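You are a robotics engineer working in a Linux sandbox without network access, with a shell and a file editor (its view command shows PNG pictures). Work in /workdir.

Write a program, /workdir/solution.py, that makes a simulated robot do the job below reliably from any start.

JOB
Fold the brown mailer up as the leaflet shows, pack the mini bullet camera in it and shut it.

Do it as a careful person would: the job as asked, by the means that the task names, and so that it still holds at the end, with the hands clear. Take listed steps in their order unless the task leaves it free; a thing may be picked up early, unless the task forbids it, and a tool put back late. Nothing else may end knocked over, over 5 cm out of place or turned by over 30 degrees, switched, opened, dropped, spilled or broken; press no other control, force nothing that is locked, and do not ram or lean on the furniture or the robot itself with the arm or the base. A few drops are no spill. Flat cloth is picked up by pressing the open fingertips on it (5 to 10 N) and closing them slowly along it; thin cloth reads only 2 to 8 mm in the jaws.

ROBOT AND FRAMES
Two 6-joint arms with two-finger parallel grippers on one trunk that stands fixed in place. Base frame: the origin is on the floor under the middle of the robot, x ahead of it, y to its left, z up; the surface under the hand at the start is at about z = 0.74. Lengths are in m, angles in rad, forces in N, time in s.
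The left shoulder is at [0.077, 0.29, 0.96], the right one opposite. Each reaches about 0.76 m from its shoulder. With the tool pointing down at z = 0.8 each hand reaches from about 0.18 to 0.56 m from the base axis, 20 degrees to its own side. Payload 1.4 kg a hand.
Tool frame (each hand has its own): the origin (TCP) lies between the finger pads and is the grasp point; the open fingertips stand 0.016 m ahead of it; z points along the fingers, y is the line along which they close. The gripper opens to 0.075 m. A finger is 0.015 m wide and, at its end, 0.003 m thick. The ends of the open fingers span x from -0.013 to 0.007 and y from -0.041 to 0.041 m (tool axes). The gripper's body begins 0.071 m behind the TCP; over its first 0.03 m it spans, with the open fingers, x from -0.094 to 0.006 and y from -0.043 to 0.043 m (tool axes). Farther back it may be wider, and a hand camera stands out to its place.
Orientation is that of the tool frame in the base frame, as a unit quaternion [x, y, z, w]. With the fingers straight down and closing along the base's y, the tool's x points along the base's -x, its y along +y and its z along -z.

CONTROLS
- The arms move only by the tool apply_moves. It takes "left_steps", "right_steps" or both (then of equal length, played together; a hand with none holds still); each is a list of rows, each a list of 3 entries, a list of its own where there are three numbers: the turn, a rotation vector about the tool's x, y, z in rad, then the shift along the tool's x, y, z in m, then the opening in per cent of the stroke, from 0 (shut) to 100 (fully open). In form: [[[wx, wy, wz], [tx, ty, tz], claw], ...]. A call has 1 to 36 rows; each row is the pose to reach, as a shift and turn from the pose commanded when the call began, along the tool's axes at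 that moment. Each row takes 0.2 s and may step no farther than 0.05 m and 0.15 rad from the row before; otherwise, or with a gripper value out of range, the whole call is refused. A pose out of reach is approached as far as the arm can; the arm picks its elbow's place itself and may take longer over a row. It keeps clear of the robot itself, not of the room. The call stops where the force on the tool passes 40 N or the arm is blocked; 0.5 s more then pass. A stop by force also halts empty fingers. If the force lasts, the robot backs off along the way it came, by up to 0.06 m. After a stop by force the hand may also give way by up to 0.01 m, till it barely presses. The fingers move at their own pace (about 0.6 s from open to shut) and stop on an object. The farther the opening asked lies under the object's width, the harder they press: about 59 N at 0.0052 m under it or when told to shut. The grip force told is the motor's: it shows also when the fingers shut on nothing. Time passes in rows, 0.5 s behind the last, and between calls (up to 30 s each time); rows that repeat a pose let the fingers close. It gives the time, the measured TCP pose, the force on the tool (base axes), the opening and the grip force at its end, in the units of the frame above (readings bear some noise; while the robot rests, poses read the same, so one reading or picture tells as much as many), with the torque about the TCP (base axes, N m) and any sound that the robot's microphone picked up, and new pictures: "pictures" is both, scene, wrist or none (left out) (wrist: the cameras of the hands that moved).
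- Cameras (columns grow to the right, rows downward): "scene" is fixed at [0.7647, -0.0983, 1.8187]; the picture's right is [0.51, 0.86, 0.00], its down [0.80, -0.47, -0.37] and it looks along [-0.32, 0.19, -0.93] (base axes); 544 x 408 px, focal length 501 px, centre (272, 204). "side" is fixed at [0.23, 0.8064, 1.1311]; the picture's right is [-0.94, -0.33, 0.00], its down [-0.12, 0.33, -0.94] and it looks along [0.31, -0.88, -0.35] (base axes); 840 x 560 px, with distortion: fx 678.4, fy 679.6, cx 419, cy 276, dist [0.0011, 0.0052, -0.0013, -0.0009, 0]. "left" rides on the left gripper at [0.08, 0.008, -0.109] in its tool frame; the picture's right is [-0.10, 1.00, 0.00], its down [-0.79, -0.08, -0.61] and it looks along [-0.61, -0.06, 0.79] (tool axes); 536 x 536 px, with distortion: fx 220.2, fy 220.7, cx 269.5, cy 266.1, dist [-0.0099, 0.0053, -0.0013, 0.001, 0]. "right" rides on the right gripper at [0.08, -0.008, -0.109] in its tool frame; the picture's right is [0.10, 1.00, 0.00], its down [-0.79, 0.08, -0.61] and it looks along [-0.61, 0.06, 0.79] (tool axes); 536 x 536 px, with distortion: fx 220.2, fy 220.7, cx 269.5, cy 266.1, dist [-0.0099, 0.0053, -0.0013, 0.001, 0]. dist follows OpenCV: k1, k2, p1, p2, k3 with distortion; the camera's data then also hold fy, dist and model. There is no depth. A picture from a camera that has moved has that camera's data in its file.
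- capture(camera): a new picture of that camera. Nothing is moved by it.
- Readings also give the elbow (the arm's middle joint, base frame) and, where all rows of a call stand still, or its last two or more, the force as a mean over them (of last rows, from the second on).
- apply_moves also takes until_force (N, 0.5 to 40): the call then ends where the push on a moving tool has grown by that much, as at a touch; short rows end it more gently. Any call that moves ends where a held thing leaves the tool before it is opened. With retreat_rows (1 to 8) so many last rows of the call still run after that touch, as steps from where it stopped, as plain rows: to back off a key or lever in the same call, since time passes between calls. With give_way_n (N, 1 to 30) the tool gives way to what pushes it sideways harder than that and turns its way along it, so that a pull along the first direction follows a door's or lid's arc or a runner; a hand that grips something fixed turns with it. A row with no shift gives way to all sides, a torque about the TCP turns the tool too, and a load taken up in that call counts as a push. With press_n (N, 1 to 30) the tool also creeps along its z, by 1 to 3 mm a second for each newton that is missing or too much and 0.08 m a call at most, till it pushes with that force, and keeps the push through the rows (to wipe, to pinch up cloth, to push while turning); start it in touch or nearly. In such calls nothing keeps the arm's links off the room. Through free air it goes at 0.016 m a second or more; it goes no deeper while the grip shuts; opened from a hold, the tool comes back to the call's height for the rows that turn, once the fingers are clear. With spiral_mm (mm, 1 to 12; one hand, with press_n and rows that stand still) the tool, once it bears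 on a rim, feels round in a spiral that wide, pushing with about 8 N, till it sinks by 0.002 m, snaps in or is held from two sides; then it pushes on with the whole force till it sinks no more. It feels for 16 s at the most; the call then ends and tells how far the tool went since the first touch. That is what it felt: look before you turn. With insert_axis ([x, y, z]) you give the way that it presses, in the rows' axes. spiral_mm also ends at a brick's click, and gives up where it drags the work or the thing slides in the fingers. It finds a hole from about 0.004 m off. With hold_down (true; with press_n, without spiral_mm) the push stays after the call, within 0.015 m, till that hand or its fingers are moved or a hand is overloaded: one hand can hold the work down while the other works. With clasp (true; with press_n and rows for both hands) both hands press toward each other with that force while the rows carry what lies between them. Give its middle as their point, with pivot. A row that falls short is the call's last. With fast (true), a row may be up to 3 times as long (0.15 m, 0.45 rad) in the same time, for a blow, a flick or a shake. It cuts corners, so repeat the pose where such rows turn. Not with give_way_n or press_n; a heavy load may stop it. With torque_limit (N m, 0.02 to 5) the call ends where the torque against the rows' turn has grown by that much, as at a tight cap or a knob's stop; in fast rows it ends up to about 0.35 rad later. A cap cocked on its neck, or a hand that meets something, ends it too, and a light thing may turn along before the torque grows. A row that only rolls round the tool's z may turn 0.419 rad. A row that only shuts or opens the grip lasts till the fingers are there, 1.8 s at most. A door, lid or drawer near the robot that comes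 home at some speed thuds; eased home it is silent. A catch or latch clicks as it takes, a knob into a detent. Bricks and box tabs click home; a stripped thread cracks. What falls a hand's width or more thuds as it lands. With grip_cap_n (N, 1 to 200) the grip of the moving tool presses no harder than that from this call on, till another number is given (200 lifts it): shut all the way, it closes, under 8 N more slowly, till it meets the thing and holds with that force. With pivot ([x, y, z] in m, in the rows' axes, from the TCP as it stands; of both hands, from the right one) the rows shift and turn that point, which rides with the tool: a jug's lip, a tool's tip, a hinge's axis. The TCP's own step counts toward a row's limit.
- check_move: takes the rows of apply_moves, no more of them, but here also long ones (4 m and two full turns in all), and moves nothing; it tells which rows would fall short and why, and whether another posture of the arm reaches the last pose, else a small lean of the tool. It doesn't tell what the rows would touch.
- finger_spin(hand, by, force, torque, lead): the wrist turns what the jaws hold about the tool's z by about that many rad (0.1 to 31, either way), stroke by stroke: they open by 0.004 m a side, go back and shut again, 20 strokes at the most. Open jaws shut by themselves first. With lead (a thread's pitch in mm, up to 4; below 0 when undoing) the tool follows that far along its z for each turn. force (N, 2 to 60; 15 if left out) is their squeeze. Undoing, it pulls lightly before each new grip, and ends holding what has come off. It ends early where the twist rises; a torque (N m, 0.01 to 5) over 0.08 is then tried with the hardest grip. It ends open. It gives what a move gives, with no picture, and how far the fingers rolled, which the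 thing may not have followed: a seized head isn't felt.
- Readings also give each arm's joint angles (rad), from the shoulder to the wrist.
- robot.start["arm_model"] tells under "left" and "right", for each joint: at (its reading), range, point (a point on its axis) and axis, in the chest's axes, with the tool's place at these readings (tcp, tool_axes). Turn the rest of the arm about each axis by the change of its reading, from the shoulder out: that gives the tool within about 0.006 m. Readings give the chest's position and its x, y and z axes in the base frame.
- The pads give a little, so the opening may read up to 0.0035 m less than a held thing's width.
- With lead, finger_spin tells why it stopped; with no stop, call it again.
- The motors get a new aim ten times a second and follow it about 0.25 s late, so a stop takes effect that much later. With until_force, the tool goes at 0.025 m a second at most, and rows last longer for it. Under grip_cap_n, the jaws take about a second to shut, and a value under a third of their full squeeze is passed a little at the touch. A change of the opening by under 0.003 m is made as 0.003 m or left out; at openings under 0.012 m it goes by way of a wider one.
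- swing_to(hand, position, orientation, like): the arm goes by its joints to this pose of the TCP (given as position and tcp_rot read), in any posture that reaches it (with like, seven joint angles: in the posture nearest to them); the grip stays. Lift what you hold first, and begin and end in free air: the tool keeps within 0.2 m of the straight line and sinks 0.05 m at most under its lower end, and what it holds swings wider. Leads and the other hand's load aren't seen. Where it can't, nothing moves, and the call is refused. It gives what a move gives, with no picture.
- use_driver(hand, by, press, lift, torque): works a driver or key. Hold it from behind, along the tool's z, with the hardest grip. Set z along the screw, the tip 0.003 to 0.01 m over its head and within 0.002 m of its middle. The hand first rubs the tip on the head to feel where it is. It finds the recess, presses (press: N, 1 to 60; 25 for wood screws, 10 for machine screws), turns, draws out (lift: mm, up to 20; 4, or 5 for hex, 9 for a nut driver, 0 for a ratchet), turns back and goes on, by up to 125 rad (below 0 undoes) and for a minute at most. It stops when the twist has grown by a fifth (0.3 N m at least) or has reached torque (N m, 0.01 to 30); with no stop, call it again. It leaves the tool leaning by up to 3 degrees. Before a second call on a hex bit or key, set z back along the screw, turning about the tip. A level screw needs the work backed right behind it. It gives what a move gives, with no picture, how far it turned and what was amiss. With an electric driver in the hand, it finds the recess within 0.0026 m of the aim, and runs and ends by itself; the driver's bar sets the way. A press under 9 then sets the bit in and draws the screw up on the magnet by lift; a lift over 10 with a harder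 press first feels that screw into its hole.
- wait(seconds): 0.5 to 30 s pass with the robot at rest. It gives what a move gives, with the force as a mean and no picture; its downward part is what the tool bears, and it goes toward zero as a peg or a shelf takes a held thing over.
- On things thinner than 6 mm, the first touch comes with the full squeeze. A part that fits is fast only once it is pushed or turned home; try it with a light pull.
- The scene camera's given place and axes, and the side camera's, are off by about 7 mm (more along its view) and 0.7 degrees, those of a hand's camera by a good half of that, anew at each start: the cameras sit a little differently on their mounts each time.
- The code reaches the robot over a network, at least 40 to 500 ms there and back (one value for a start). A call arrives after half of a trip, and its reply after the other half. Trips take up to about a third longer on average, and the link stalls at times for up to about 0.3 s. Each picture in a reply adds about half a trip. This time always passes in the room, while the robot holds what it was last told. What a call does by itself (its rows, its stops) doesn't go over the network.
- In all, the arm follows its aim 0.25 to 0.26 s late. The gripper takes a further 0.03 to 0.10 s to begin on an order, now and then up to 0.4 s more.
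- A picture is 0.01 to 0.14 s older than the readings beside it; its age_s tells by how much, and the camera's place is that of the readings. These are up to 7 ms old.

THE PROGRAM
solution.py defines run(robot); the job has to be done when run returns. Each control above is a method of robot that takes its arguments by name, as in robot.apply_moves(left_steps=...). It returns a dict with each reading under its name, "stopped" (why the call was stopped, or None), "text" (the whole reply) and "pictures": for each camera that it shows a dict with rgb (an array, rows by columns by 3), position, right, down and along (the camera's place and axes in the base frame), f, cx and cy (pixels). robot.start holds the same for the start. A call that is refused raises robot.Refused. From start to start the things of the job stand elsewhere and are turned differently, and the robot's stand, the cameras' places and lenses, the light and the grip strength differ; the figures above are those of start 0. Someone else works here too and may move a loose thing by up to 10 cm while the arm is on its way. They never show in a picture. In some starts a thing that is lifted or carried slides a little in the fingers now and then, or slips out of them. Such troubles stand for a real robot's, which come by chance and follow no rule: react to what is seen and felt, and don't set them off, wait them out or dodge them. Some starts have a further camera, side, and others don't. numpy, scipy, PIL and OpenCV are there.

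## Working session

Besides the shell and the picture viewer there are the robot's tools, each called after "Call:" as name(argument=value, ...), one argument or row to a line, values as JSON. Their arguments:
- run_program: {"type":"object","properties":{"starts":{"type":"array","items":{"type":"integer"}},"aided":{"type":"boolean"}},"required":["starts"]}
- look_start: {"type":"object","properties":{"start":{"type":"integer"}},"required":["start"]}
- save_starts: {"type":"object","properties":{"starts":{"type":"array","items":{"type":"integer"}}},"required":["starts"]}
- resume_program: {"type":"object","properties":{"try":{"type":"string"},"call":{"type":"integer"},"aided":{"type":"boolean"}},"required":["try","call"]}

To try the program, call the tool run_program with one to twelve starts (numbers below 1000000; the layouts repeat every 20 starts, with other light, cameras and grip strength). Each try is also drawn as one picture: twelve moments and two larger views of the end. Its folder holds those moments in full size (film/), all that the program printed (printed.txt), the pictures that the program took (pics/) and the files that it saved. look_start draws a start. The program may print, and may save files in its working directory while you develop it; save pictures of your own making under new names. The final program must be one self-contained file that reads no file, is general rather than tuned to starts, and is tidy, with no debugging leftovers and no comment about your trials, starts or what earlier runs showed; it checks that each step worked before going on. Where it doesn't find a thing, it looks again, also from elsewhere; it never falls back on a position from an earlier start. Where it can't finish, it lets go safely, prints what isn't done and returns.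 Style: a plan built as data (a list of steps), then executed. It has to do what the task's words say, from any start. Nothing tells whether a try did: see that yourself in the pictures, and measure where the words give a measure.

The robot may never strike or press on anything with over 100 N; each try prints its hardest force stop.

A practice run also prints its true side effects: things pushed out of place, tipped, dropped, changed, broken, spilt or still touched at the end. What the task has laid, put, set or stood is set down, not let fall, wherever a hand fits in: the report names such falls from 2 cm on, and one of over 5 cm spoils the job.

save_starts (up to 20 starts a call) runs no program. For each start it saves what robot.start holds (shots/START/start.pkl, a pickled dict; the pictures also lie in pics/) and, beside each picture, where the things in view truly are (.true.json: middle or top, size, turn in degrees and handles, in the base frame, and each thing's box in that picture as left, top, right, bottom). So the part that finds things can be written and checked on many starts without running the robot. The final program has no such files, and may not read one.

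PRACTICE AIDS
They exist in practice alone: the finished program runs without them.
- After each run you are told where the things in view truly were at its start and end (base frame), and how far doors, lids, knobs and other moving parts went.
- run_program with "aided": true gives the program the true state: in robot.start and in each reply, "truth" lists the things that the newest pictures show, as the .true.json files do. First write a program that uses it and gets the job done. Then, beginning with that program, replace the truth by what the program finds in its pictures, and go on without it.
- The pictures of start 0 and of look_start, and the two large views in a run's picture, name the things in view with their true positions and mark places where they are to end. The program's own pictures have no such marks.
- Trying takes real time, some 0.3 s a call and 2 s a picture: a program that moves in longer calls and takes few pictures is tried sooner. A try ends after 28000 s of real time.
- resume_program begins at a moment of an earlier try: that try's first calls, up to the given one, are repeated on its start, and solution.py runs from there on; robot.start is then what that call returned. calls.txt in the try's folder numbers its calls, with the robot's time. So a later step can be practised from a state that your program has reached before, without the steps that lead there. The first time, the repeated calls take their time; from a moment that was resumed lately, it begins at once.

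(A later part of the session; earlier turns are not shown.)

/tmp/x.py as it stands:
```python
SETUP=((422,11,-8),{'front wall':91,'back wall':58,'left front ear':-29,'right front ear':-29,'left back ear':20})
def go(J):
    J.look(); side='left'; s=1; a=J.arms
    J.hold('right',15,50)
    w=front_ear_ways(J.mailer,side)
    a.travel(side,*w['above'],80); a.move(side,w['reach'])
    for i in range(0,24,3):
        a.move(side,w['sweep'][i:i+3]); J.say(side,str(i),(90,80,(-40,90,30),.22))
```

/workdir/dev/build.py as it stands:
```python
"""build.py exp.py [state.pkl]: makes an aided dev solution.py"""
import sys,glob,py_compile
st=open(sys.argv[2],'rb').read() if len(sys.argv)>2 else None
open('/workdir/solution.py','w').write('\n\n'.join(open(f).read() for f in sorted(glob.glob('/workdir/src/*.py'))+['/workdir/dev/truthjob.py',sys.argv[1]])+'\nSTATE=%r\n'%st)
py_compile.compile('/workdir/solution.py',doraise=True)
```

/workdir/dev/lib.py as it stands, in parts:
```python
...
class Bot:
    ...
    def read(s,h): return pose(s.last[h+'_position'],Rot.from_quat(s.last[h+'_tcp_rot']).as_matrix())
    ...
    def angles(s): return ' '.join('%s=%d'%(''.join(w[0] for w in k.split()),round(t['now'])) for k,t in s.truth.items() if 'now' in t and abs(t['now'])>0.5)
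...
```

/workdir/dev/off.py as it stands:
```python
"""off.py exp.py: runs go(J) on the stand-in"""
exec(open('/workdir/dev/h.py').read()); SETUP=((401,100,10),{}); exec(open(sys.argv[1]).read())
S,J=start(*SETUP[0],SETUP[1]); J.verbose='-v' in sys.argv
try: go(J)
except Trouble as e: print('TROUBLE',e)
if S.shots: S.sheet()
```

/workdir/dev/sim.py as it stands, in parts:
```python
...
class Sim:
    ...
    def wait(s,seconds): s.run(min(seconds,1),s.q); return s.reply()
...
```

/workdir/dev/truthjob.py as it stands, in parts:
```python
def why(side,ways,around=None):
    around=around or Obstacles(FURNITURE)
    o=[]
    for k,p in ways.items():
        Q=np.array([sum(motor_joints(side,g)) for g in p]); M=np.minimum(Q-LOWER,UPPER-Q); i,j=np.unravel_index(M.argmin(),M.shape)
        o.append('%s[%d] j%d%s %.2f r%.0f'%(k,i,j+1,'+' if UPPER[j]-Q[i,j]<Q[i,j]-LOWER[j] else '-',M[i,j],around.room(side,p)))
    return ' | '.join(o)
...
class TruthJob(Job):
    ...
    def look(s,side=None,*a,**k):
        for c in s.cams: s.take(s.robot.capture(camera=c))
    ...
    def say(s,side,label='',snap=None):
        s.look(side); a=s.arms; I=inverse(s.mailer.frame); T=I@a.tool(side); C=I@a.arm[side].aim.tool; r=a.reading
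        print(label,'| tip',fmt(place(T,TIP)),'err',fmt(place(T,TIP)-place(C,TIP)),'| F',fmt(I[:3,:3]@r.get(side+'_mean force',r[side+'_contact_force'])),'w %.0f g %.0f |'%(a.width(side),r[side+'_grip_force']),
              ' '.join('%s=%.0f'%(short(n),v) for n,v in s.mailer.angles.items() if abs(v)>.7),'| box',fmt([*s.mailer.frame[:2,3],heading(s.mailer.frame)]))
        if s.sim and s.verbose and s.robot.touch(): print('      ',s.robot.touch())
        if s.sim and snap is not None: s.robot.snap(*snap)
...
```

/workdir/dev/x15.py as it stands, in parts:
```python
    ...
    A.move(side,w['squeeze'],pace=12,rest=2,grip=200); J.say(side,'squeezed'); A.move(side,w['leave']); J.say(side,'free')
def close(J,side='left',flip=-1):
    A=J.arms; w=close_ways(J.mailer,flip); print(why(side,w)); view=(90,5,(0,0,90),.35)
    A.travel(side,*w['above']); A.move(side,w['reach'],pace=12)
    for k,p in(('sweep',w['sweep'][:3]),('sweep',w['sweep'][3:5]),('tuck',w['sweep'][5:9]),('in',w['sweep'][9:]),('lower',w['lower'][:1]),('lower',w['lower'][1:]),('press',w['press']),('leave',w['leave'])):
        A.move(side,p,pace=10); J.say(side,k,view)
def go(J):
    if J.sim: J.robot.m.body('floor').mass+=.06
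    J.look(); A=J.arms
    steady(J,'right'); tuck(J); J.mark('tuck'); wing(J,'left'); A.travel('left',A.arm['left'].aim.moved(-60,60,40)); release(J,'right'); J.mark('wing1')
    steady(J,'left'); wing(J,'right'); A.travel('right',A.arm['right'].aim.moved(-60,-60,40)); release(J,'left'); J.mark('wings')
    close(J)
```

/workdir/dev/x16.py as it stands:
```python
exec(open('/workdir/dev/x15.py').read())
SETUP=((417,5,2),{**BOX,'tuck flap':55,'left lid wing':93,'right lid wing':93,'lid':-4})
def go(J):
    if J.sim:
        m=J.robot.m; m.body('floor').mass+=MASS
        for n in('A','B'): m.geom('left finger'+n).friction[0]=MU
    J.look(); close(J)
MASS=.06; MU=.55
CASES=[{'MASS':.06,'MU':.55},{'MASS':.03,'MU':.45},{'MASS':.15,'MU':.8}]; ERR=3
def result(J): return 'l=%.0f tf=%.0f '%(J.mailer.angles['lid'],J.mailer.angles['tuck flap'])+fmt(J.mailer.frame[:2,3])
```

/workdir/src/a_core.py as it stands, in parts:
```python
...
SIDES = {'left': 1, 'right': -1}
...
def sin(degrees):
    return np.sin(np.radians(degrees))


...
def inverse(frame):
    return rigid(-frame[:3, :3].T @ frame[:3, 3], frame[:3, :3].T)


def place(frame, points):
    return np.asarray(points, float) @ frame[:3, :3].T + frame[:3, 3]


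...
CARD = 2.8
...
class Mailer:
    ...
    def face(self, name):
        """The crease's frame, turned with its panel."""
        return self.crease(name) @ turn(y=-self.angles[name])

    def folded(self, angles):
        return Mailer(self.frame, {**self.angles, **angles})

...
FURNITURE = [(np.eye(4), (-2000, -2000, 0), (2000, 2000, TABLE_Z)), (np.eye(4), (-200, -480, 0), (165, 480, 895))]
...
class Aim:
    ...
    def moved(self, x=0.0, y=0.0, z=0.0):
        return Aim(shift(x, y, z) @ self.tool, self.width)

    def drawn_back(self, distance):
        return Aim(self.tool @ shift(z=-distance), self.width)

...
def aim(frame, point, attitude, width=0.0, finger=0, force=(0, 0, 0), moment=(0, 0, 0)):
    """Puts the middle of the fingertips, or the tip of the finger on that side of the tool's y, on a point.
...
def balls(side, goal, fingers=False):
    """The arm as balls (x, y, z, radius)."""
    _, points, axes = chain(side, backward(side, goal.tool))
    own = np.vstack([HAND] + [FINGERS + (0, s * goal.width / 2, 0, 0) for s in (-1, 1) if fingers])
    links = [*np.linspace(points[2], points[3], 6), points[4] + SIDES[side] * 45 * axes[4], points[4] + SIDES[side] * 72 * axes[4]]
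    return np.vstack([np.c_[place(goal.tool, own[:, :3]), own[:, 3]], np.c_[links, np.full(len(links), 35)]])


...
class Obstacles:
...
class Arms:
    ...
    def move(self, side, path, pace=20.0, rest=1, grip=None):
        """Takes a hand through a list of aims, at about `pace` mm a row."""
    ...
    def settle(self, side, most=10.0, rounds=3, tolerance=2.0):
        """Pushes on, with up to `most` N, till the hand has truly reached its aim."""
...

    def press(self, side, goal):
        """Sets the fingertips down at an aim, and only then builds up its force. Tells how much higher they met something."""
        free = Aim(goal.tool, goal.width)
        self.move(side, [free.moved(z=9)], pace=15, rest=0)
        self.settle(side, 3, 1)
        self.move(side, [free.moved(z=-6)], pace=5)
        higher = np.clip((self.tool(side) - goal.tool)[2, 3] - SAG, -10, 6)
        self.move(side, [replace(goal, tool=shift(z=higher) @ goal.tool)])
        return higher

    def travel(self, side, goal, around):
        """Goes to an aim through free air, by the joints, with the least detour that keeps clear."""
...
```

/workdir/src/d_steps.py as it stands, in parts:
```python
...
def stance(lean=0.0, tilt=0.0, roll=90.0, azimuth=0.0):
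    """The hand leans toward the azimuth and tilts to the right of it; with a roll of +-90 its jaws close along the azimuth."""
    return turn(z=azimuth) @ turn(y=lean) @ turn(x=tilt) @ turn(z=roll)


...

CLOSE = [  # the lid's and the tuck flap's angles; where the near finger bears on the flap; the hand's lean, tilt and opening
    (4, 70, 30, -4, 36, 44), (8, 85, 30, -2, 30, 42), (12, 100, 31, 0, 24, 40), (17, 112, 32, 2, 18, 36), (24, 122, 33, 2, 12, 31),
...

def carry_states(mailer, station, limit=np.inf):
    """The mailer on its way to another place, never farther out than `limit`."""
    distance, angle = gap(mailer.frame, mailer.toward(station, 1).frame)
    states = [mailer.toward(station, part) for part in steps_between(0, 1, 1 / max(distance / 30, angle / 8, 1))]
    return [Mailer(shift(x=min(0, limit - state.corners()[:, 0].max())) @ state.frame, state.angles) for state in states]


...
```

Call:
resume_program(
  try="050_start0",
  call=368,
  aided=true,
)

```text
start 0: the program ran to its end; ended at 587 s after 152 calls; force stops 0; side effects: mailer lid is still touched; picture: runs/051_start0/film.png
truly, at the start (base frame, m): brown mailer middle [0.401, 0.1, 0.741], turned -80.0 degrees; mini bullet camera middle [0.537, -0.235, 0.761], turned 145.0 degrees; brown mailer inside top [0.405, 0.101, 0.743], turned -80.0 degrees; brown mailer front wall middle [0.319, 0.086, 0.741], turned to 0.0 degrees (shut 90.0, open 0.0); brown mailer left front ear middle [0.301, 0.199, 0.741], turned to -0.0 degrees (shut 90.0, open 0.0); brown mailer left outer wall middle [0.38, 0.221, 0.741], turned to -0.0 degrees (shut 90.0, open 0.0); brown mailer right front ear middle [0.339, -0.025, 0.741], turned to -0.0 degrees (shut 90.0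, open 0.0); brown mailer left wall top middle [0.375, 0.253, 0.741], turned to 0.0 degrees (shut 90.0, open 0.0); brown mailer back wall middle [0.483, 0.114, 0.741], turned to -0.0 degrees (shut 90.0, open 0.0); brown mailer left inner wall middle [0.369, 0.284, 0.741], turned to 0.0 degrees (shut 90.0, open 0.0); brown mailer right outer wall middle [0.421, -0.02, 0.741], turned to -0.0 degrees (shut 90.0, open 0.0); brown mailer left back ear middle [0.462, 0.226, 0.741], turned to 0.0 degrees (shut 90.0, open 0.0); brown mailer right wall top middle [0.427, -0.052, 0.741], turned to 0.0 degrees (shut 90.0, open 0.0); brown mailer right back ear middle [0.5, 0.002, 0.741], turned to 0.0 degrees (shut 90.0, open 0.0); brown mailer right inner wall middle [0.432, -0.084, 0.741], turned to 0.0 degrees (shut 90.0, open 0.0); brown mailer lid middle [0.563, 0.128, 0.741], turned to -0.0 degrees (shut 90.0, open 0.0)
truly, at the end (base frame, m): brown mailer middle [0.424, 0.005, 0.741], turned -88.0 degrees; mini bullet camera middle [0.428, 0.006, 0.764], turned 175.0 degrees; brown mailer inside top [0.428, 0.005, 0.743], turned -88.0 degrees; brown mailer tuck flap middle [0.363, 0.002, 0.851], turned to 42.9 degrees (shut 90.0, open 0.0); brown mailer lid middle [0.432, 0.005, 0.828], turned to 56.4 degrees (shut 90.0, open 0.0); brown mailer front wall middle [0.37, 0.003, 0.77], turned to 90.0 degrees (shut 90.0, open 0.0); brown mailer left lid wing middle [0.417, 0.087, 0.81], turned to 88.1 degrees (shut 90.0, open 0.0); brown mailer left wall top middle [0.42, 0.095, 0.799], turned to 91.7 degrees (shut 90.0, open 0.0); brown mailer left front ear middle [0.39, 0.094, 0.769], turned to 89.5 degrees (shut 90.0, open 0.0); brown mailer left inner wall middle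 [0.42, 0.091, 0.771], turned to 87.6 degrees (shut 90.0, open 0.0); brown mailer left outer wall middle [0.42, 0.098, 0.771], turned to 89.5 degrees (shut 90.0, open 0.0); brown mailer right lid wing middle [0.424, -0.077, 0.81], turned to 89.5 degrees (shut 90.0, open 0.0); brown mailer right wall top middle [0.427, -0.085, 0.8], turned to 85.4 degrees (shut 90.0, open 0.0); brown mailer back wall middle [0.477, 0.007, 0.771], turned to 91.3 degrees (shut 90.0, open 0.0); brown mailer right inner wall middle [0.427, -0.081, 0.772], turned to 93.8 degrees (shut 90.0, open 0.0); brown mailer right outer wall middle [0.428, -0.089, 0.771], turned to 89.5 degrees (shut 90.0, open 0.0)
truly, parts that move: brown mailer front wall turns from 90 (shut) to 0 (open) degrees: 0 at the start, 0 to 90 on the way, 90 at the end; brown mailer left front ear turns from 90 (shut) to 0 (open) degrees: -0 at the start, -0 to 89.6 on the way, 89.5 at the end; brown mailer left outer wall turns from 90 (shut) to 0 (open) degrees: -0 at the start, -0 to 90 on the way, 89.5 at the end; brown mailer right front ear turns from 90 (shut) to 0 (open) degrees: -0 at the start, -0 to 90 on the way, 89.5 at the end; brown mailer left wall top turns from 90 (shut) to 0 (open) degrees: 0 at the start, 0 to 95 on the way, 91.7 at the end; brown mailer back wall turns from 90 (shut) to 0 (open) degrees: -0 at the start, -0 to 91.3 on the way, 91.3 at the end; brown mailer left inner wall turns from 90 (shut) to 0 (open) degrees: 0 at the start, 0 to 87.6 on the way, 87.6 at the end; brown mailer right outer wall turns from 90 (shut) to 0 (open) degrees: -0 at the start, -0 to 90.4 on the way, 89.5 at the end
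51 lfe=90 lbe=90 low=90 lwt=93 liw=88 llw=85 rfe=90 rbe=90 row=90 rwt=85 riw=94 | box 417 5 2
above[0] j6- 0.44 r78 | reach[0] j5- 0.53 r78 | sweep[5] j5- 0.50 r74 | squeeze[0] j5- 0.57 r78 | leave[2] j5- 0.53 r78
half | tip 35 -112 100 err -5 1 -3 | F 1 -2 -0 w 34 g 0 | fw=89 bw=90 tf=51 lfe=90 lbe=90 low=90 lwt=93 liw=88 llw=85 rfe=90 rbe=90 row=90 rwt=85 riw=94 rlw=48 | box 416 5 2
round | tip 56 -61 110 err 7 -1 3 | F -3 -2 0 w 42 g 0 | fw=89 bw=90 l=-4 tf=51 lfe=90 lbe=90 low=90 lwt=93 liw=88 llw=85 rfe=90 rbe=90 row=90 rwt=85 riw=94 rlw=133 | box 416 5 2
squeezed | tip 53 -58 109 err 4 -6 3 | F -3 -3 2 w 11 g 1 | fw=89 bw=90 l=-1 tf=36 lfe=90 lbe=90 low=90 lwt=93 liw=88 llw=85 rfe=90 rbe=90 row=90 rwt=85 riw=94 rlw=164 | box 417 5 3
free | tip 42 -129 104 err 1 -1 -2 | F -1 0 0 w 56 g 0 | fw=89 bw=89 l=-1 tf=36 lfe=90 lbe=90 low=90 lwt=93 liw=88 llw=85 rfe=90 rbe=90 row=90 rwt=85 riw=94 rlw=90 | box 417 5 3
MARK wings call 494
above[0] j4+ 0.65 r242 | reach[0] j4+ 0.74 r217 | sweep[4] j4+ 0.40 r118 | lower[0] j4+ 0.65 r133 | press[0] j4+ 0.69 r133 | leave[0] j4+ 0.52 r145
sweep | tip 28 21 159 err 4 1 5 | F -3 3 2 w 40 g 0 | fw=89 bw=91 l=13 tf=80 lfe=90 lbe=90 low=90 lwt=92 liw=88 llw=85 rfe=90 rbe=90 row=90 rwt=85 riw=94 rlw=90 | box 417 5 3
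sweep | tip 2 22 136 err -6 2 7 | F -2 2 4 w 31 g 0 | fw=89 bw=91 l=29 tf=92 lfe=90 lbe=90 low=90 lwt=92 liw=88 llw=85 rfe=90 rbe=90 row=90 rwt=85 riw=94 rlw=90 | box 417 5 3
tuck | tip -38 22 87 err -8 2 -6 | F 0 -2 2 w 34 g 0 | fw=89 bw=91 l=66 tf=76 lfe=90 lbe=90 low=90 lwt=92 liw=88 llw=88 rfe=90 rbe=90 row=90 rwt=85 riw=94 rlw=90 | box 425 5 2
in | tip -43 22 73 err -6 3 -5 | F -1 -1 2 w 37 g 0 | fw=89 bw=91 l=73 tf=71 lfe=90 lbe=90 low=90 lwt=92 liw=88 llw=88 rfe=90 rbe=90 row=90 rwt=85 riw=94 rlw=90 | box 425 5 2
lower | tip -54 20 82 err 3 1 1 | F -1 3 0 w 66 g 0 | fw=89 bw=91 l=68 tf=53 lfe=90 lbe=90 low=90 lwt=92 liw=88 llw=88 rfe=90 rbe=90 row=90 rwt=85 riw=94 rlw=90 | box 424 5 2
lower | tip -60 20 59 err 2 1 1 | F 0 -1 3 w 66 g 0 | fw=90 bw=91 l=85 tf=52 lfe=90 lbe=90 low=90 lwt=92 liw=88 llw=89 rfe=90 rbe=90 row=90 rwt=85 riw=94 rlw=90 | box 424 5 2
press | tip -60 20 57 err 1 1 -1 | F -1 2 7 w 66 g 0 | fw=90 bw=91 l=86 tf=43 lfe=90 lbe=90 low=90 lwt=92 liw=88 llw=89 rfe=90 rbe=90 row=90 rwt=85 riw=94 rlw=90 | box 424 5 2
leave | tip -60 21 108 err 1 2 -0 | F -1 3 -1 w 66 g 0 | fw=90 bw=91 l=56 tf=43 lfe=90 lbe=90 low=90 lwt=92 liw=88 llw=88 rfe=90 rbe=90 row=90 rwt=85 riw=94 rlw=90 | box 424 5 2
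```

```bash
cd /workdir
sed -E 's/ (l|r)(fe|be|ow)=[0-9]+//g' runs/051_start0/printed.txt | grep -v '^above' | head -32 | cut -c1-200
```

```text
   HEARD ['heard: click, click']
on -5.1 | tip -2 -85 59 err -2 0 2 | F 2 1 8 w 0 g 43 | fw=89 bw=89 l=-1 lwt=94 liw=86 llw=-8 rwt=81 riw=98 | box 421 12 -10
F18 | tip -3 -87 57 err -3 -2 -1 | F 2 1 16 w 0 g 44 | fw=89 bw=89 l=-1 lwt=94 liw=86 llw=-8 rwt=84 riw=95 | box 421 12 -10
free | tip -11 -86 109 err 0 1 -0 | F 1 0 -3 w 0 g 43 | fw=89 bw=89 l=-1 lwt=94 liw=86 llw=-8 rwt=84 riw=95 | box 421 12 -10
MARK seated call 382
shut | tip 163 -222 7 err -1 -1 -3 | F -1 0 1 w 42 g 16 | fw=89 bw=89 lwt=93 liw=86 llw=-8 rwt=84 riw=95 | box 413 13 -9
lifted | tip 160 -222 85 err -4 -1 -10 | F -1 0 -4 w 42 g 17 | fw=89 bw=89 lwt=93 liw=86 llw=-8 rwt=84 riw=95 | box 413 13 -9
{'name': 'mini bullet camera', 'centre': [0.532, -0.235, 0.838], 'size': [0.042, 0.092, 0.042], 'yaw': 145.0, 'tilt': 2, 'foot_top_z': [0.816, 0.861]}
down | tip 2 5 16 err -2 0 2 | F -1 -1 4 w 42 g 16 | fw=89 bw=89 lwt=93 liw=86 llw=-8 rwt=84 riw=95 | box 406 14 -10
{'name': 'mini bullet camera', 'centre': [0.406, 0.016, 0.766], 'size': [0.042, 0.092, 0.042], 'yaw': 163.0, 'tilt': 11, 'foot_top_z': [0.741, 0.791]}
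out | tip -23 -154 120 err 0 0 0 | F 1 3 1 w 56 g 0 | fw=89 bw=89 lwt=93 liw=86 llw=-8 rwt=84 riw=95 | box 400 16 -10
[ 4.75039059  1.85304864 24.        ] {'name': 'mini bullet camera', 'centre': [0.405, 0.017, 0.764], 'size': [0.042, 0.092, 0.042], 'yaw': 164.0, 'tilt': 0, 'foot_top_z': [0.743, 0.785]}
MARK packed call 404
shut | tip -15 -92 30 err 4 1 4 | F 0 0 5 w 9 g 59 | fw=89 bw=90 lwt=93 liw=86 llw=-8 rwt=86 riw=95 | box 400 20 -9
upright | tip -17 -93 28 err 2 1 2 | F -1 -1 14 w 9 g 59 | fw=89 bw=90 lwt=93 liw=86 llw=-8 rwt=86 riw=95 | box 400 20 -9
carried | tip -18 -90 27 err 0 -1 1 | F -2 -3 14 w 9 g 59 | fw=89 bw=90 lwt=93 liw=86 llw=-8 rwt=86 riw=95 | box 416 9 3
shut | tip 55 39 192 err 0 0 0 | F 0 1 1 w 2 g 59 | fw=89 bw=90 l=2 tf=-1 lwt=93 liw=86 llw=-8 rwt=86 riw=95 | box 416 10 3
bent | tip 71 40 158 err -6 -2 4 | F -5 3 3 w 2 g 59 | fw=89 bw=85 l=-18 tf=103 lwt=93 liw=86 llw=-8 rwt=86 riw=95 | box 418 9 2
free | tip 24 75 200 err 2 1 1 | F 3 0 -1 w 40 g 0 | fw=89 bw=89 l=-3 tf=53 lwt=93 liw=86 llw=-8 rwt=86 riw=95 | box 418 9 2
MARK tuck call 438
half | tip 38 115 100 err -7 1 -3 | F 0 2 2 w 24 g 0 | fw=89 bw=89 l=-3 tf=53 lwt=93 liw=86 llw=36 rwt=86 riw=95 | box 416 10 3
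round | tip 59 60 108 err 5 2 1 | F -3 1 1 w 42 g 0 | fw=89 bw=89 l=-3 tf=53 lwt=93 liw=86 llw=132 rwt=86 riw=95 | box 416 10 3
squeezed | tip 58 56 108 err 2 7 1 | F -2 4 2 w 11 g 3 | fw=89 bw=89 l=-3 tf=51 lwt=93 liw=86 llw=159 rwt=86 riw=95 | box 416 10 3
free | tip 52 125 106 err 1 0 -1 | F -3 -1 0 w 56 g 0 | fw=89 bw=89 l=-3 tf=51 lwt=93 liw=86 llw=85 rwt=86 riw=95 | box 416 10 3
MARK wing1 call 457
shut | tip -14 89 31 err 5 -4 5 | F -1 0 2 w 9 g 59 | fw=89 bw=90 tf=51 lwt=93 liw=88 llw=85 rwt=85 riw=94 | box 417 7 3
upright | tip -15 90 30 err 3 -3 4 | F -3 2 11 w 9 g 59 | fw=89 bw=90 tf=51 lwt=93 liw=88 llw=85 rwt=85 riw=94 | box 416 7 3
carried | tip -16 89 30 err 2 -1 4 | F 1 0 13 w 9 g 59 | fw=89 bw=90 tf=51 lwt=93 liw=88 llw=85 rwt=85 riw=94 | box 417 5 2
half | tip 35 -112 100 err -5 1 -3 | F 1 -2 -0 w 34 g 0 | fw=89 bw=90 tf=51 lwt=93 liw=88 llw=85 rwt=85 riw=94 rlw=48 | box 416 5 2
round | tip 56 -61 110 err 7 -1 3 | F -3 -2 0 w 42 g 0 | fw=89 bw=90 l=-4 tf=51 lwt=93 liw=88 llw=85 rwt=85 riw=94 rlw=133 | box 416 5 2
squeezed | tip 53 -58 109 err 4 -6 3 | F -3 -3 2 w 11 g 1 | fw=89 bw=90 l=-1 tf=36 lwt=93 liw=88 llw=85 rwt=85 riw=94 rlw=164 | box 417 5 3
free | tip 42 -129 104 err 1 -1 -2 | F -1 0 0 w 56 g 0 | fw=89 bw=89 l=-1 tf=36 lwt=93 liw=88 llw=85 rwt=85 riw=94 rlw=90 | box 417 5 3
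```

View /workdir/runs/051_start0/film.png

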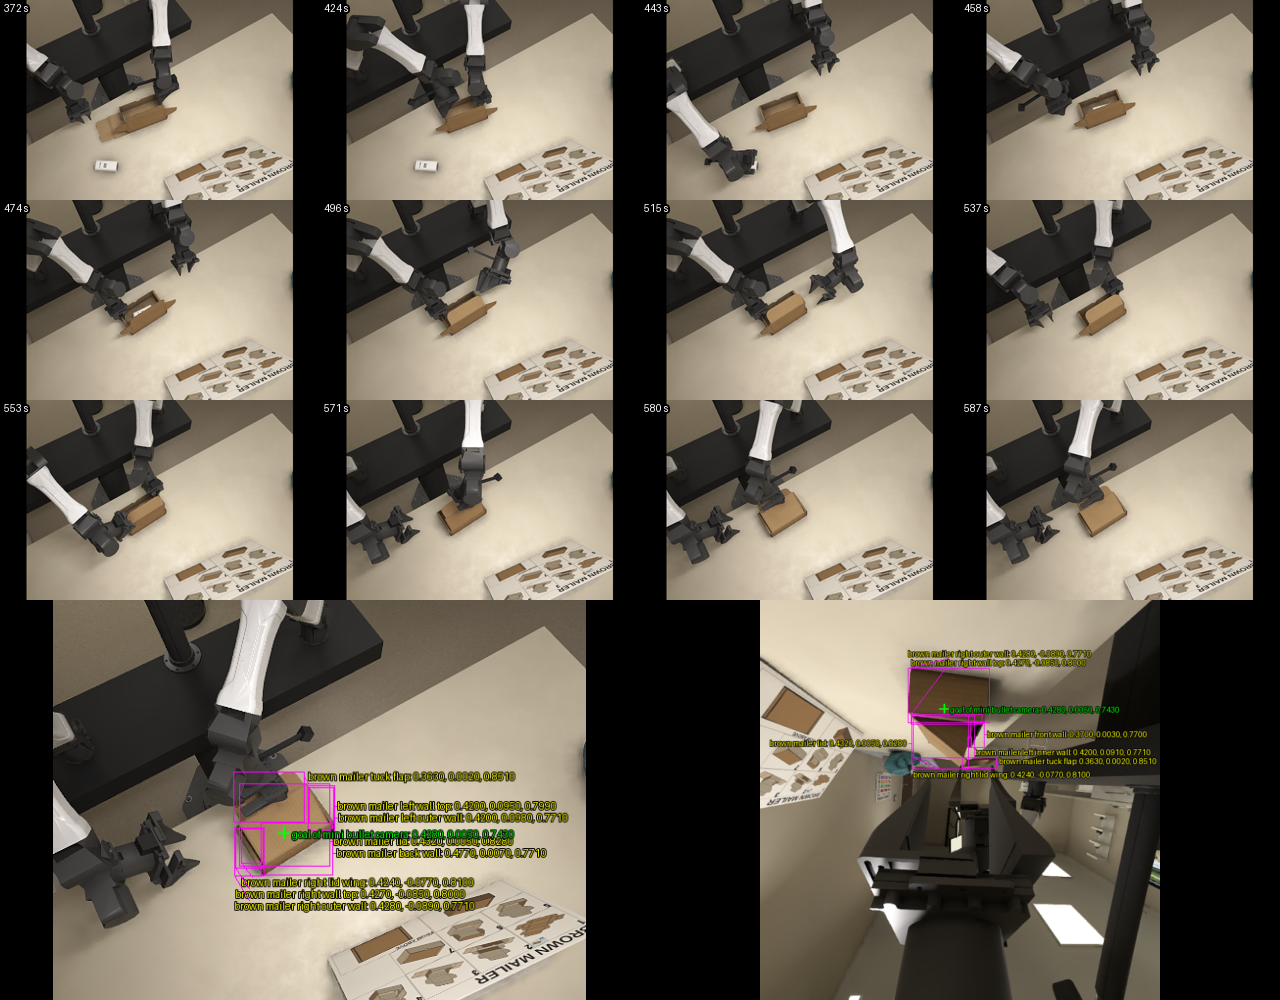

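```bash
cd /workdir; python3 - <<'E'
s=open('src/d_steps.py').read()
a=s.index('CLOSE = ['); b=s.index('def carry_states(')
s=s[:a]+'''def rim_ways(mailer, side, press=20.0, u=0.0, tilt=32.0, lean=-12.0):
    """Holds the mailer down by the top of a side wall, clear of the lid."""
    s = SIDES[side]
    goal = aim(mailer.frame, (u, s * 92.5, 62), stance(lean, -s * tilt, 0), force=(0, -s * press / 10, -press))
    return {'above': [goal.moved(z=25)], 'land': [goal], 'leave': [goal.moved(), goal.drawn_back(50)]}


CLOSE = [  # the lid's and the tuck flap's angles; the hand's lean, tilt and opening; its push backward and down
    (8, 68, -4, 36, 52, 0, 2), (18, 76, -2, 30, 52, 0, 2), (28, 82, 0, 22, 52, 0, 2), (36, 90, 0, 14, 50, 1, 2.5), (41, 102, -6, 6, 47, 2, 3),
    (44, 113, -11, 0, 42, 2, 3), (48, 122, -17, 0, 36, 2, 3), (54, 122, -24, 0, 36, 2, 2.5), (61, 119, -29, 0, 36, 2, 2), (68, 113, -31, 0, 38, 2, 2)]


def close_ways(mailer, along=-10.0, out=37.0, flip=-1, press=8.0):
    """The near finger presses the lid down by its tuck flap; the far one then bears on the lid while the flap dips in."""
    def at(name, out, lid, tuck, lean, tilt, width, back=0.0, down=0.0):
        state = mailer.folded({'lid': lid + 90 - mailer.angles['back wall'], 'tuck flap': tuck})
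        point = place(inverse(mailer.frame) @ state.face(name), (out, along, -CARD / 2)) + (0, 0, 7 * sin(tilt))
        return aim(mailer.frame, point, stance(lean, -tilt, 90 * flip), width, flip if name == 'tuck flap' else -flip, (back, 0, -down))

    first = at('tuck flap', out, mailer.angles['back wall'] + mailer.angles['lid'] - 90, mailer.angles['tuck flap'], -6, 40, 52)
    bending = [at('tuck flap', out - max(key[0] - 54, 0) / 2, *key) for key in CLOSE]
    lowering = [at('lid', 72, lid, 90, lean, 0, 68, 0, 2) for lid, lean in ((72, -8), (80, -6), (90, -5))]
    return {'above': [first.moved(z=25)], 'reach': [first], 'sweep': bending, 'lower': lowering,
            'press': [replace(lowering[-1], force=np.array([0, 0, -press]))], 'leave': [lowering[-1].moved(z=50)]}


'''+s[b:]
open('src/d_steps.py','w').write(s)
s=open('dev/x15.py').read()
a=s.index('def close(');b=s.index('def go(')
s=s[:a]+'''def close(J,side='left'):
    A=J.arms; h=rim_ways(J.mailer,'right'); A.travel('right',*h['above']); z=A.press('right',*h['land']); J.say('right','rim %.1f'%z)
    w=close_ways(J.mailer,**KW); print(why(side,w,Obstacles(FURNITURE,balls('right',h['land'][0],True)))); view=(90,5,(0,0,90),.35)
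    A.travel(side,*w['above']); A.move(side,w['reach'],pace=12)
    for k,p in(('sweep',w['sweep'][:3]),('sweep',w['sweep'][3:7]),('tuck',w['sweep'][7:8]),('in',w['sweep'][8:]),('lower',w['lower'][:1]),('lower',w['lower'][1:]),('press',w['press']),('leave',w['leave'])):
        A.move(side,p,pace=10); J.say(side,k,view)
    A.move('right',h['leave']); J.say('right','free')
KW={}
'''+s[b:]
open('dev/x15.py','w').write(s)
E
python3 dev/off.py dev/x16.py 2>&1 | sed -E 's/ (l|r)(fe|be|ow|wt|iw|lw)=[0-9]+//g' | cut -c1-300; python3 dev/mc.py dev/x16.py 4
```

```text
rim -2.1 | tip -1 -92 63 err -1 1 3 | F -2 -3 18 w -3 g 36 | fw=89 bw=90 l=-4 tf=55 | box 417 5 2
above[0] j4+ 0.64 r135 | reach[0] j4+ 0.74 r123 | sweep[3] j4+ 0.52 r0 | lower[1] j4+ 0.59 r-5 | press[0] j4+ 0.62 r-5 | leave[0] j4+ 0.45 r8
sweep | tip -6 -12 142 err -1 -1 -1 | F -7 6 -0 w 52 g 0 | fw=89 bw=91 l=31 tf=77 | box 417 6 2
sweep | tip -13 -12 99 err 2 -1 0 | F 4 -7 3 w 36 g 2 | fw=89 bw=91 l=47 tf=126 | box 417 6 2
tuck | tip -16 -12 92 err 3 -1 0 | F 4 -7 2 w 36 g 2 | fw=89 bw=91 l=53 tf=128 | box 417 6 2
in | tip -18 -12 85 err 10 -1 6 | F 4 -7 1 w 38 g 2 | fw=89 bw=91 l=57 tf=127 | box 417 6 2
lower | tip -38 -13 79 err 9 -1 0 | F -5 7 1 w 68 g 1 | fw=89 bw=91 l=67 tf=71 | box 417 6 2
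   !! HIT left body/right body
lower | tip -44 -12 66 err 8 -1 9 | F -1 2 7 w 68 g 0 | fw=88 bw=91 l=80 tf=71 | box 417 6 2
   !! HIT left body/right body
press | tip -45 -12 60 err 7 -1 2 | F 1 0 11 w 68 g 0 | fw=91 bw=91 l=86 tf=53 | box 417 6 2
   !! HIT left body/right body
leave | tip -49 -11 109 err 3 0 1 | F -1 2 -3 w 68 g 0 | fw=89 bw=91 l=52 tf=57 | box 417 6 2
free | tip -7 -121 104 err 0 0 0 | F 2 1 -2 w -3 g 36 | fw=88 bw=91 l=52 tf=57 | box 417 6 2
{'MASS': 0.06, 'MU': 0.55} e=0 0 -0 | l=52 tf=57 416 6  HIT left body/right body
{'MASS': 0.06, 'MU': 0.55} e=0 3 -1 | l=53 tf=55 417 9  HIT left body/right body
{'MASS': 0.06, 'MU': 0.55} e=-1 -1 1 | l=52 tf=57 415 5  HIT left body/right body
{'MASS': 0.06, 'MU': 0.55} e=-2 -2 1 | l=53 tf=55 414 4  HIT left body/right body
{'MASS': 0.03, 'MU': 0.45} e=0 0 -0 | l=52 tf=57 417 7  HIT left body/right body
{'MASS': 0.03, 'MU': 0.45} e=0 3 -1 | l=53 tf=56 416 9  HIT left body/right body
{'MASS': 0.03, 'MU': 0.45} e=-1 -1 1 | l=52 tf=57 415 5  HIT left body/right body
{'MASS': 0.03, 'MU': 0.45} e=-2 -2 1 | l=53 tf=55 414 4  HIT left body/right body
{'MASS': 0.15, 'MU': 0.8} e=0 0 -0 | l=52 tf=55 416 6  HIT left body/right body
{'MASS': 0.15, 'MU': 0.8} e=0 3 -1 | l=52 tf=55 416 8  HIT left body/right body
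{'MASS': 0.15, 'MU': 0.8} e=-1 -1 1 | l=52 tf=54 415 6  HIT left body/right body
{'MASS': 0.15, 'MU': 0.8} e=-2 -2 1 | l=52 tf=54 414 4  HIT left body/right body
```

```bash
cd /workdir; python3 - <<'E'
s=open('src/d_steps.py').read()
s=s.replace("(44, 113, -11, 0, 42, 2, 3), (48, 122, -17, 0, 36, 2, 3), (54, 122, -24, 0, 36, 2, 2.5), (61, 119, -29, 0, 36, 2, 2), (68, 113, -31, 0, 38, 2, 2)]","(44, 112, -11, 0, 43, 1.5, 3), (48, 119, -17, 0, 39, 1, 3), (55, 119, -24, 0, 38, 0, 3), (63, 117, -29, 0, 38, 0, 3), (73, 112, -31, 0, 39, 0, 3)]")
s=s.replace("lowering = [at('lid', 72, lid, 90, lean, 0, 68, 0, 2) for lid, lean in ((72, -8), (80, -6), (90, -5))]","lowering = [at('lid', 70, lid, 90, lean, 0, width, 0, 3) for lid, lean, width in ((75, -12, 42), (77, -5, 66), (90, -3, 66))]")
s=s.replace("def close_ways(mailer, along=-10.0,","def close_ways(mailer, along=8.0,").replace("u=0.0, tilt=32.0, lean=-12.0","u=0.0, tilt=38.0, lean=-12.0")
open('src/d_steps.py','w').write(s)
E
python3 dev/off.py dev/x16.py 2>&1 | sed -E 's/ (l|r)(fe|be|ow|wt|iw|lw)=[0-9]+//g' | cut -c1-300; python3 dev/mc.py dev/x16.py 4
```

```text
rim -2.2 | tip -1 -92 63 err -1 1 3 | F 0 -2 18 w -3 g 36 | fw=89 bw=90 l=-4 tf=55 | box 417 5 2
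above[0] j4+ 0.64 r171 | reach[0] j4+ 0.74 r155 | sweep[3] j4+ 0.55 r27 | lower[1] j4+ 0.59 r19 | press[0] j4+ 0.62 r19 | leave[0] j4+ 0.44 r32
sweep | tip -6 6 142 err -1 -1 -1 | F -7 5 -0 w 52 g 0 | fw=89 bw=91 l=31 tf=77 | box 417 6 2
sweep | tip -23 6 95 err -8 -2 -4 | F 4 -7 3 w 39 g 2 | fw=89 bw=91 l=54 tf=110 | box 417 6 2
tuck | tip -27 6 86 err -7 -1 -5 | F 4 -7 2 w 38 g 3 | fw=88 bw=91 l=61 tf=111 | box 417 6 2
in | tip -34 6 69 err -5 -1 -4 | F 1 -1 6 w 39 g 0 | fw=88 bw=91 l=75 tf=102 | box 417 6 2
lower | tip -34 6 71 err 0 -1 -4 | F -6 6 2 w 42 g 0 | fw=88 bw=91 l=77 tf=99 | box 417 6 2
lower | tip -47 7 55 err 3 0 -4 | F -6 6 2 w 66 g 0 | fw=88 bw=91 l=92 tf=87 | box 417 6 2
press | tip -47 7 55 err 3 0 -4 | F -5 6 7 w 66 g 0 | fw=88 bw=91 l=92 tf=87 | box 417 6 2
leave | tip -50 6 110 err -1 -1 1 | F -1 1 -3 w 66 g 0 | fw=88 bw=91 l=90 tf=89 | box 417 6 2
free | tip -7 -124 101 err 0 0 0 | F 2 1 -3 w -3 g 36 | fw=88 bw=91 l=90 tf=89 | box 417 6 2
{'MASS': 0.06, 'MU': 0.55} e=0 0 -0 | l=90 tf=89 417 6 
{'MASS': 0.06, 'MU': 0.55} e=0 3 -1 | l=90 tf=89 417 8 
{'MASS': 0.06, 'MU': 0.55} e=-1 -1 1 | l=90 tf=89 415 5 
{'MASS': 0.06, 'MU': 0.55} e=-2 -2 1 | l=90 tf=89 412 6 
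{'MASS': 0.03, 'MU': 0.45} e=0 0 -0 | l=90 tf=89 417 6 
{'MASS': 0.03, 'MU': 0.45} e=0 3 -1 | l=90 tf=89 417 8 
{'MASS': 0.03, 'MU': 0.45} e=-1 -1 1 | l=90 tf=89 415 5 
{'MASS': 0.03, 'MU': 0.45} e=-2 -2 1 | l=90 tf=89 414 4 
{'MASS': 0.15, 'MU': 0.8} e=0 0 -0 | l=90 tf=90 416 6 
{'MASS': 0.15, 'MU': 0.8} e=0 3 -1 | l=89 tf=90 417 8 
{'MASS': 0.15, 'MU': 0.8} e=-1 -1 1 | l=90 tf=90 415 5 
{'MASS': 0.15, 'MU': 0.8} e=-2 -2 1 | l=90 tf=90 413 4 
```

```bash
cd /workdir; python3 - <<'E'
s=open('src/a_core.py').read()
s=s.replace('''    def press(self, side, goal):''','''    def follow(self, side, path, most):
        """Goes from aim to aim and settles at each; the push found at one is kept for the next."""
        force, moment = np.zeros((2, 3))
        for goal in path:
            self.move(side, [replace(goal, force=goal.force + force, moment=goal.moment + moment)], pace=10)
            self.settle(side, most, 2)
            force, moment = self.arm[side].aim.force - goal.force, self.arm[side].aim.moment - goal.moment

    def press(self, side, goal):''')
open('src/a_core.py','w').write(s)
s=open('dev/x15.py').read()
s=s.replace("A.move(side,p,pace=10); J.say(side,k,view)","(A.follow(side,p,7) if k in('tuck','in','bend') else A.move(side,p,pace=10)); J.say(side,k,view)").replace("('sweep',w['sweep'][3:7])","('bend',w['sweep'][3:7])")
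open('dev/x15.py','w').write(s)
E
python3 dev/off.py dev/x16.py 2>&1 | sed -E 's/ (l|r)(fe|be|ow|wt|iw|lw)=[0-9]+//g' | cut -c1-300 | head -7; python3 dev/mc.py dev/x16.py 3
cat > dev/x18.py <<'E'
def go(J): J.look(); close(J); J.robot.wait(seconds=20); J.say('left','later')
E
cat dev/x15.py dev/x18.py > /tmp/x.py; python3 dev/build.py /tmp/x.py runs/051_start0/state_wings.pkl
```

```text
rim -2.2 | tip -1 -92 63 err -1 1 3 | F 0 -2 18 w -3 g 36 | fw=89 bw=90 l=-4 tf=55 | box 417 5 2
above[0] j4+ 0.64 r171 | reach[0] j4+ 0.74 r155 | sweep[3] j4+ 0.55 r27 | lower[1] j4+ 0.59 r19 | press[0] j4+ 0.62 r19 | leave[0] j4+ 0.44 r32
sweep | tip -6 6 142 err -1 -1 -1 | F -7 5 -0 w 52 g 0 | fw=89 bw=91 l=31 tf=77 | box 417 6 2
bend | tip -14 7 101 err 2 0 2 | F -2 -1 5 w 39 g 2 | fw=88 bw=90 l=47 tf=119 | box 417 6 1
tuck | tip -19 8 90 err 1 1 -1 | F 2 1 -2 w 38 g 3 | fw=88 bw=91 l=55 tf=122 | box 417 6 2
in | tip -30 8 71 err -1 1 -1 | F -3 8 3 w 39 g 2 | fw=88 bw=91 l=72 tf=111 | box 417 6 2
lower | tip -35 7 71 err 0 1 -3 | F -6 6 2 w 42 g 0 | fw=88 bw=91 l=76 tf=99 | box 417 6 2
{'MASS': 0.06, 'MU': 0.55} e=0 0 -0 | l=88 tf=92 417 6 
{'MASS': 0.06, 'MU': 0.55} e=0 3 -1 | l=89 tf=90 417 9 
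{'MASS': 0.06, 'MU': 0.55} e=-1 -1 1 | l=89 tf=91 415 5 
{'MASS': 0.03, 'MU': 0.45} e=0 0 -0 | l=88 tf=91 417 6 
{'MASS': 0.03, 'MU': 0.45} e=0 3 -1 | l=88 tf=91 417 9 
{'MASS': 0.03, 'MU': 0.45} e=-1 -1 1 | l=89 tf=90 416 5 
{'MASS': 0.15, 'MU': 0.8} e=0 0 -0 | l=89 tf=91 417 7 
{'MASS': 0.15, 'MU': 0.8} e=0 3 -1 | l=89 tf=90 417 8 
{'MASS': 0.15, 'MU': 0.8} e=-1 -1 1 | l=88 tf=91 415 6 
```

Call:
resume_program(
  try="051_start0",
  call=494,
  aided=true,
)

```text
start 0: the program ran to its end; ended at 634 s after 54 calls; force stops 0; side effects: mailer lid is still touched; picture: runs/052_start0/film.png
truly, at the start (base frame, m): brown mailer middle [0.401, 0.1, 0.741], turned -80.0 degrees; mini bullet camera middle [0.537, -0.235, 0.761], turned 145.0 degrees; brown mailer inside top [0.405, 0.101, 0.743], turned -80.0 degrees; brown mailer front wall middle [0.319, 0.086, 0.741], turned to 0.0 degrees (shut 90.0, open 0.0); brown mailer left front ear middle [0.301, 0.199, 0.741], turned to -0.0 degrees (shut 90.0, open 0.0); brown mailer left outer wall middle [0.38, 0.221, 0.741], turned to -0.0 degrees (shut 90.0, open 0.0); brown mailer right front ear middle [0.339, -0.025, 0.741], turned to -0.0 degrees (shut 90.0, open 0.0); brown mailer left wall top middle [0.375, 0.253, 0.741], turned to 0.0 degrees (shut 90.0, open 0.0); brown mailer back wall middle [0.483, 0.114, 0.741], turned to -0.0 degrees (shut 90.0, open 0.0); brown mailer left inner wall middle [0.369, 0.284, 0.741], turned to 0.0 degrees (shut 90.0, open 0.0); brown mailer right outer wall middle [0.421, -0.02, 0.741], turned to -0.0 degrees (shut 90.0, open 0.0); brown mailer left back ear middle [0.462, 0.226, 0.741], turned to 0.0 degrees (shut 90.0, open 0.0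); brown mailer right wall top middle [0.427, -0.052, 0.741], turned to 0.0 degrees (shut 90.0, open 0.0); brown mailer right back ear middle [0.5, 0.002, 0.741], turned to 0.0 degrees (shut 90.0, open 0.0); brown mailer right inner wall middle [0.432, -0.084, 0.741], turned to 0.0 degrees (shut 90.0, open 0.0); brown mailer lid middle [0.563, 0.128, 0.741], turned to -0.0 degrees (shut 90.0, open 0.0)
truly, at the end (base frame, m): brown mailer middle [0.434, 0.006, 0.741], turned -88.0 degrees; mini bullet camera middle [0.436, 0.007, 0.764], turned 175.0 degrees; brown mailer tuck flap middle [0.373, 0.003, 0.85], turned to 43.4 degrees (shut 90.0, open 0.0); brown mailer right lid wing middle [0.433, -0.077, 0.81], turned to 89.5 degrees (shut 90.0, open 0.0); brown mailer right wall top middle [0.437, -0.085, 0.8], turned to 85.4 degrees (shut 90.0, open 0.0); brown mailer lid middle [0.442, 0.006, 0.827], turned to 56.8 degrees (shut 90.0, open 0.0); brown mailer front wall middle [0.38, 0.004, 0.77], turned to 90.1 degrees (shut 90.0, open 0.0); brown mailer right outer wall middle [0.437, -0.088, 0.771], turned to 89.5 degrees (shut 90.0, open 0.0); brown mailer right inner wall middle [0.437, -0.081, 0.772], turned to 93.8 degrees (shut 90.0, open 0.0); brown mailer left lid wing middle [0.428, 0.088, 0.81], turned to 88.1 degrees (shut 90.0, open 0.0); brown mailer left wall top middle [0.431, 0.096, 0.799], turned to 91.6 degrees (shut 90.0, open 0.0); brown mailer left front ear middle [0.401, 0.095, 0.769], turned to 89.5 degrees (shut 90.0, open 0.0); brown mailer left inner wall middle [0.431, 0.092, 0.771], turned to 87.7 degrees (shut 90.0, open 0.0); brown mailer left outer wall middle [0.431, 0.099, 0.771], turned to 89.5 degrees (shut 90.0, open 0.0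); brown mailer back wall middle [0.487, 0.007, 0.771], turned to 91.1 degrees (shut 90.0, open 0.0)
truly, parts that move: brown mailer front wall turns from 90 (shut) to 0 (open) degrees: 0 at the start, 0 to 90.1 on the way, 90.1 at the end; brown mailer left front ear turns from 90 (shut) to 0 (open) degrees: -0 at the start, -0 to 89.6 on the way, 89.5 at the end; brown mailer left outer wall turns from 90 (shut) to 0 (open) degrees: -0 at the start, -0 to 90 on the way, 89.5 at the end; brown mailer right front ear turns from 90 (shut) to 0 (open) degrees: -0 at the start, -0 to 89.7 on the way, 89.5 at the end; brown mailer left wall top turns from 90 (shut) to 0 (open) degrees: 0 at the start, 0 to 94.3 on the way, 91.6 at the end; brown mailer back wall turns from 90 (shut) to 0 (open) degrees: -0 at the start, -0 to 91.3 on the way, 91.1 at the end; brown mailer left inner wall turns from 90 (shut) to 0 (open) degrees: 0 at the start, 0 to 87.7 on the way, 87.7 at the end; brown mailer right outer wall turns from 90 (shut) to 0 (open) degrees: -0 at the start, -0 to 90.2 on the way, 89.5 at the end
rim -9.7 | tip -38 -123 -4 err -38 -31 -56 | F -3 -1 6 w 0 g 45 | fw=89 bw=89 tf=41 lfe=90 lbe=90 low=90 lwt=92 liw=88 llw=85 rfe=90 rbe=90 row=90 rwt=85 riw=94 rlw=90 | box 417 5 3
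above[0] j4+ 0.63 r175 | reach[0] j4+ 0.73 r159 | sweep[3] j4+ 0.55 r26 | lower[1] j4+ 0.59 r18 | press[0] j4+ 0.61 r18 | leave[0] j4+ 0.44 r32
sweep | tip 0 9 143 err 4 1 0 | F -3 3 1 w 52 g 0 | fw=89 bw=91 l=26 tf=78 lfe=90 lbe=90 low=90 lwt=92 liw=88 llw=85 rfe=90 rbe=90 row=90 rwt=85 riw=94 rlw=90 | box 417 5 3
bend | tip -28 8 98 err -1 -1 -1 | F 1 -2 2 w 40 g 1 | fw=89 bw=91 l=54 tf=87 lfe=90 lbe=90 low=90 lwt=92 liw=88 llw=88 rfe=90 rbe=90 row=90 rwt=85 riw=94 rlw=90 | box 430 5 3
tuck | tip -39 10 90 err 0 3 -1 | F 0 0 1 w 37 g 0 | fw=89 bw=91 l=64 tf=72 lfe=90 lbe=90 low=90 lwt=92 liw=88 llw=88 rfe=90 rbe=90 row=90 rwt=85 riw=94 rlw=90 | box 436 6 2
in | tip -47 10 70 err 0 3 -2 | F -2 1 -0 w 40 g 0 | fw=89 bw=91 l=74 tf=64 lfe=90 lbe=90 low=90 lwt=92 liw=88 llw=88 rfe=90 rbe=90 row=90 rwt=85 riw=94 rlw=90 | box 436 6 2
lower | tip -52 9 72 err 0 2 -3 | F -1 2 1 w 40 g 0 | fw=89 bw=91 l=77 tf=54 lfe=90 lbe=90 low=90 lwt=92 liw=88 llw=89 rfe=90 rbe=90 row=90 rwt=85 riw=94 rlw=90 | box 436 6 2
lower | tip -61 8 60 err 4 0 1 | F -2 3 3 w 66 g 0 | fw=90 bw=91 l=85 tf=51 lfe=90 lbe=90 low=90 lwt=92 liw=88 llw=89 rfe=90 rbe=90 row=90 rwt=85 riw=94 rlw=90 | box 434 5 2
press | tip -61 8 58 err 4 0 -1 | F -3 3 7 w 66 g 1 | fw=90 bw=91 l=86 tf=43 lfe=90 lbe=90 low=90 lwt=92 liw=88 llw=89 rfe=90 rbe=90 row=90 rwt=85 riw=94 rlw=90 | box 434 5 2
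leave | tip -62 9 108 err 4 1 -1 | F 0 0 -1 w 66 g 0 | fw=90 bw=91 l=58 tf=43 lfe=90 lbe=90 low=90 lwt=92 liw=88 llw=88 rfe=90 rbe=90 row=90 rwt=85 riw=94 rlw=90 | box 434 5 2
free | tip -25 -124 100 err -1 0 -1 | F 3 -1 -1 w 0 g 46 | fw=90 bw=91 l=58 tf=43 lfe=90 lbe=90 low=90 lwt=92 liw=88 llw=88 rfe=90 rbe=90 row=90 rwt=85 riw=94 rlw=90 | box 434 6 2
later | tip -61 8 108 err 4 1 -1 | F 0 0 -1 w 66 g 0 | fw=90 bw=91 l=57 tf=43 lfe=90 lbe=90 low=90 lwt=92 liw=88 llw=88 rfe=90 rbe=90 row=90 rwt=85 riw=94 rlw=90 | box 434 6 2
```

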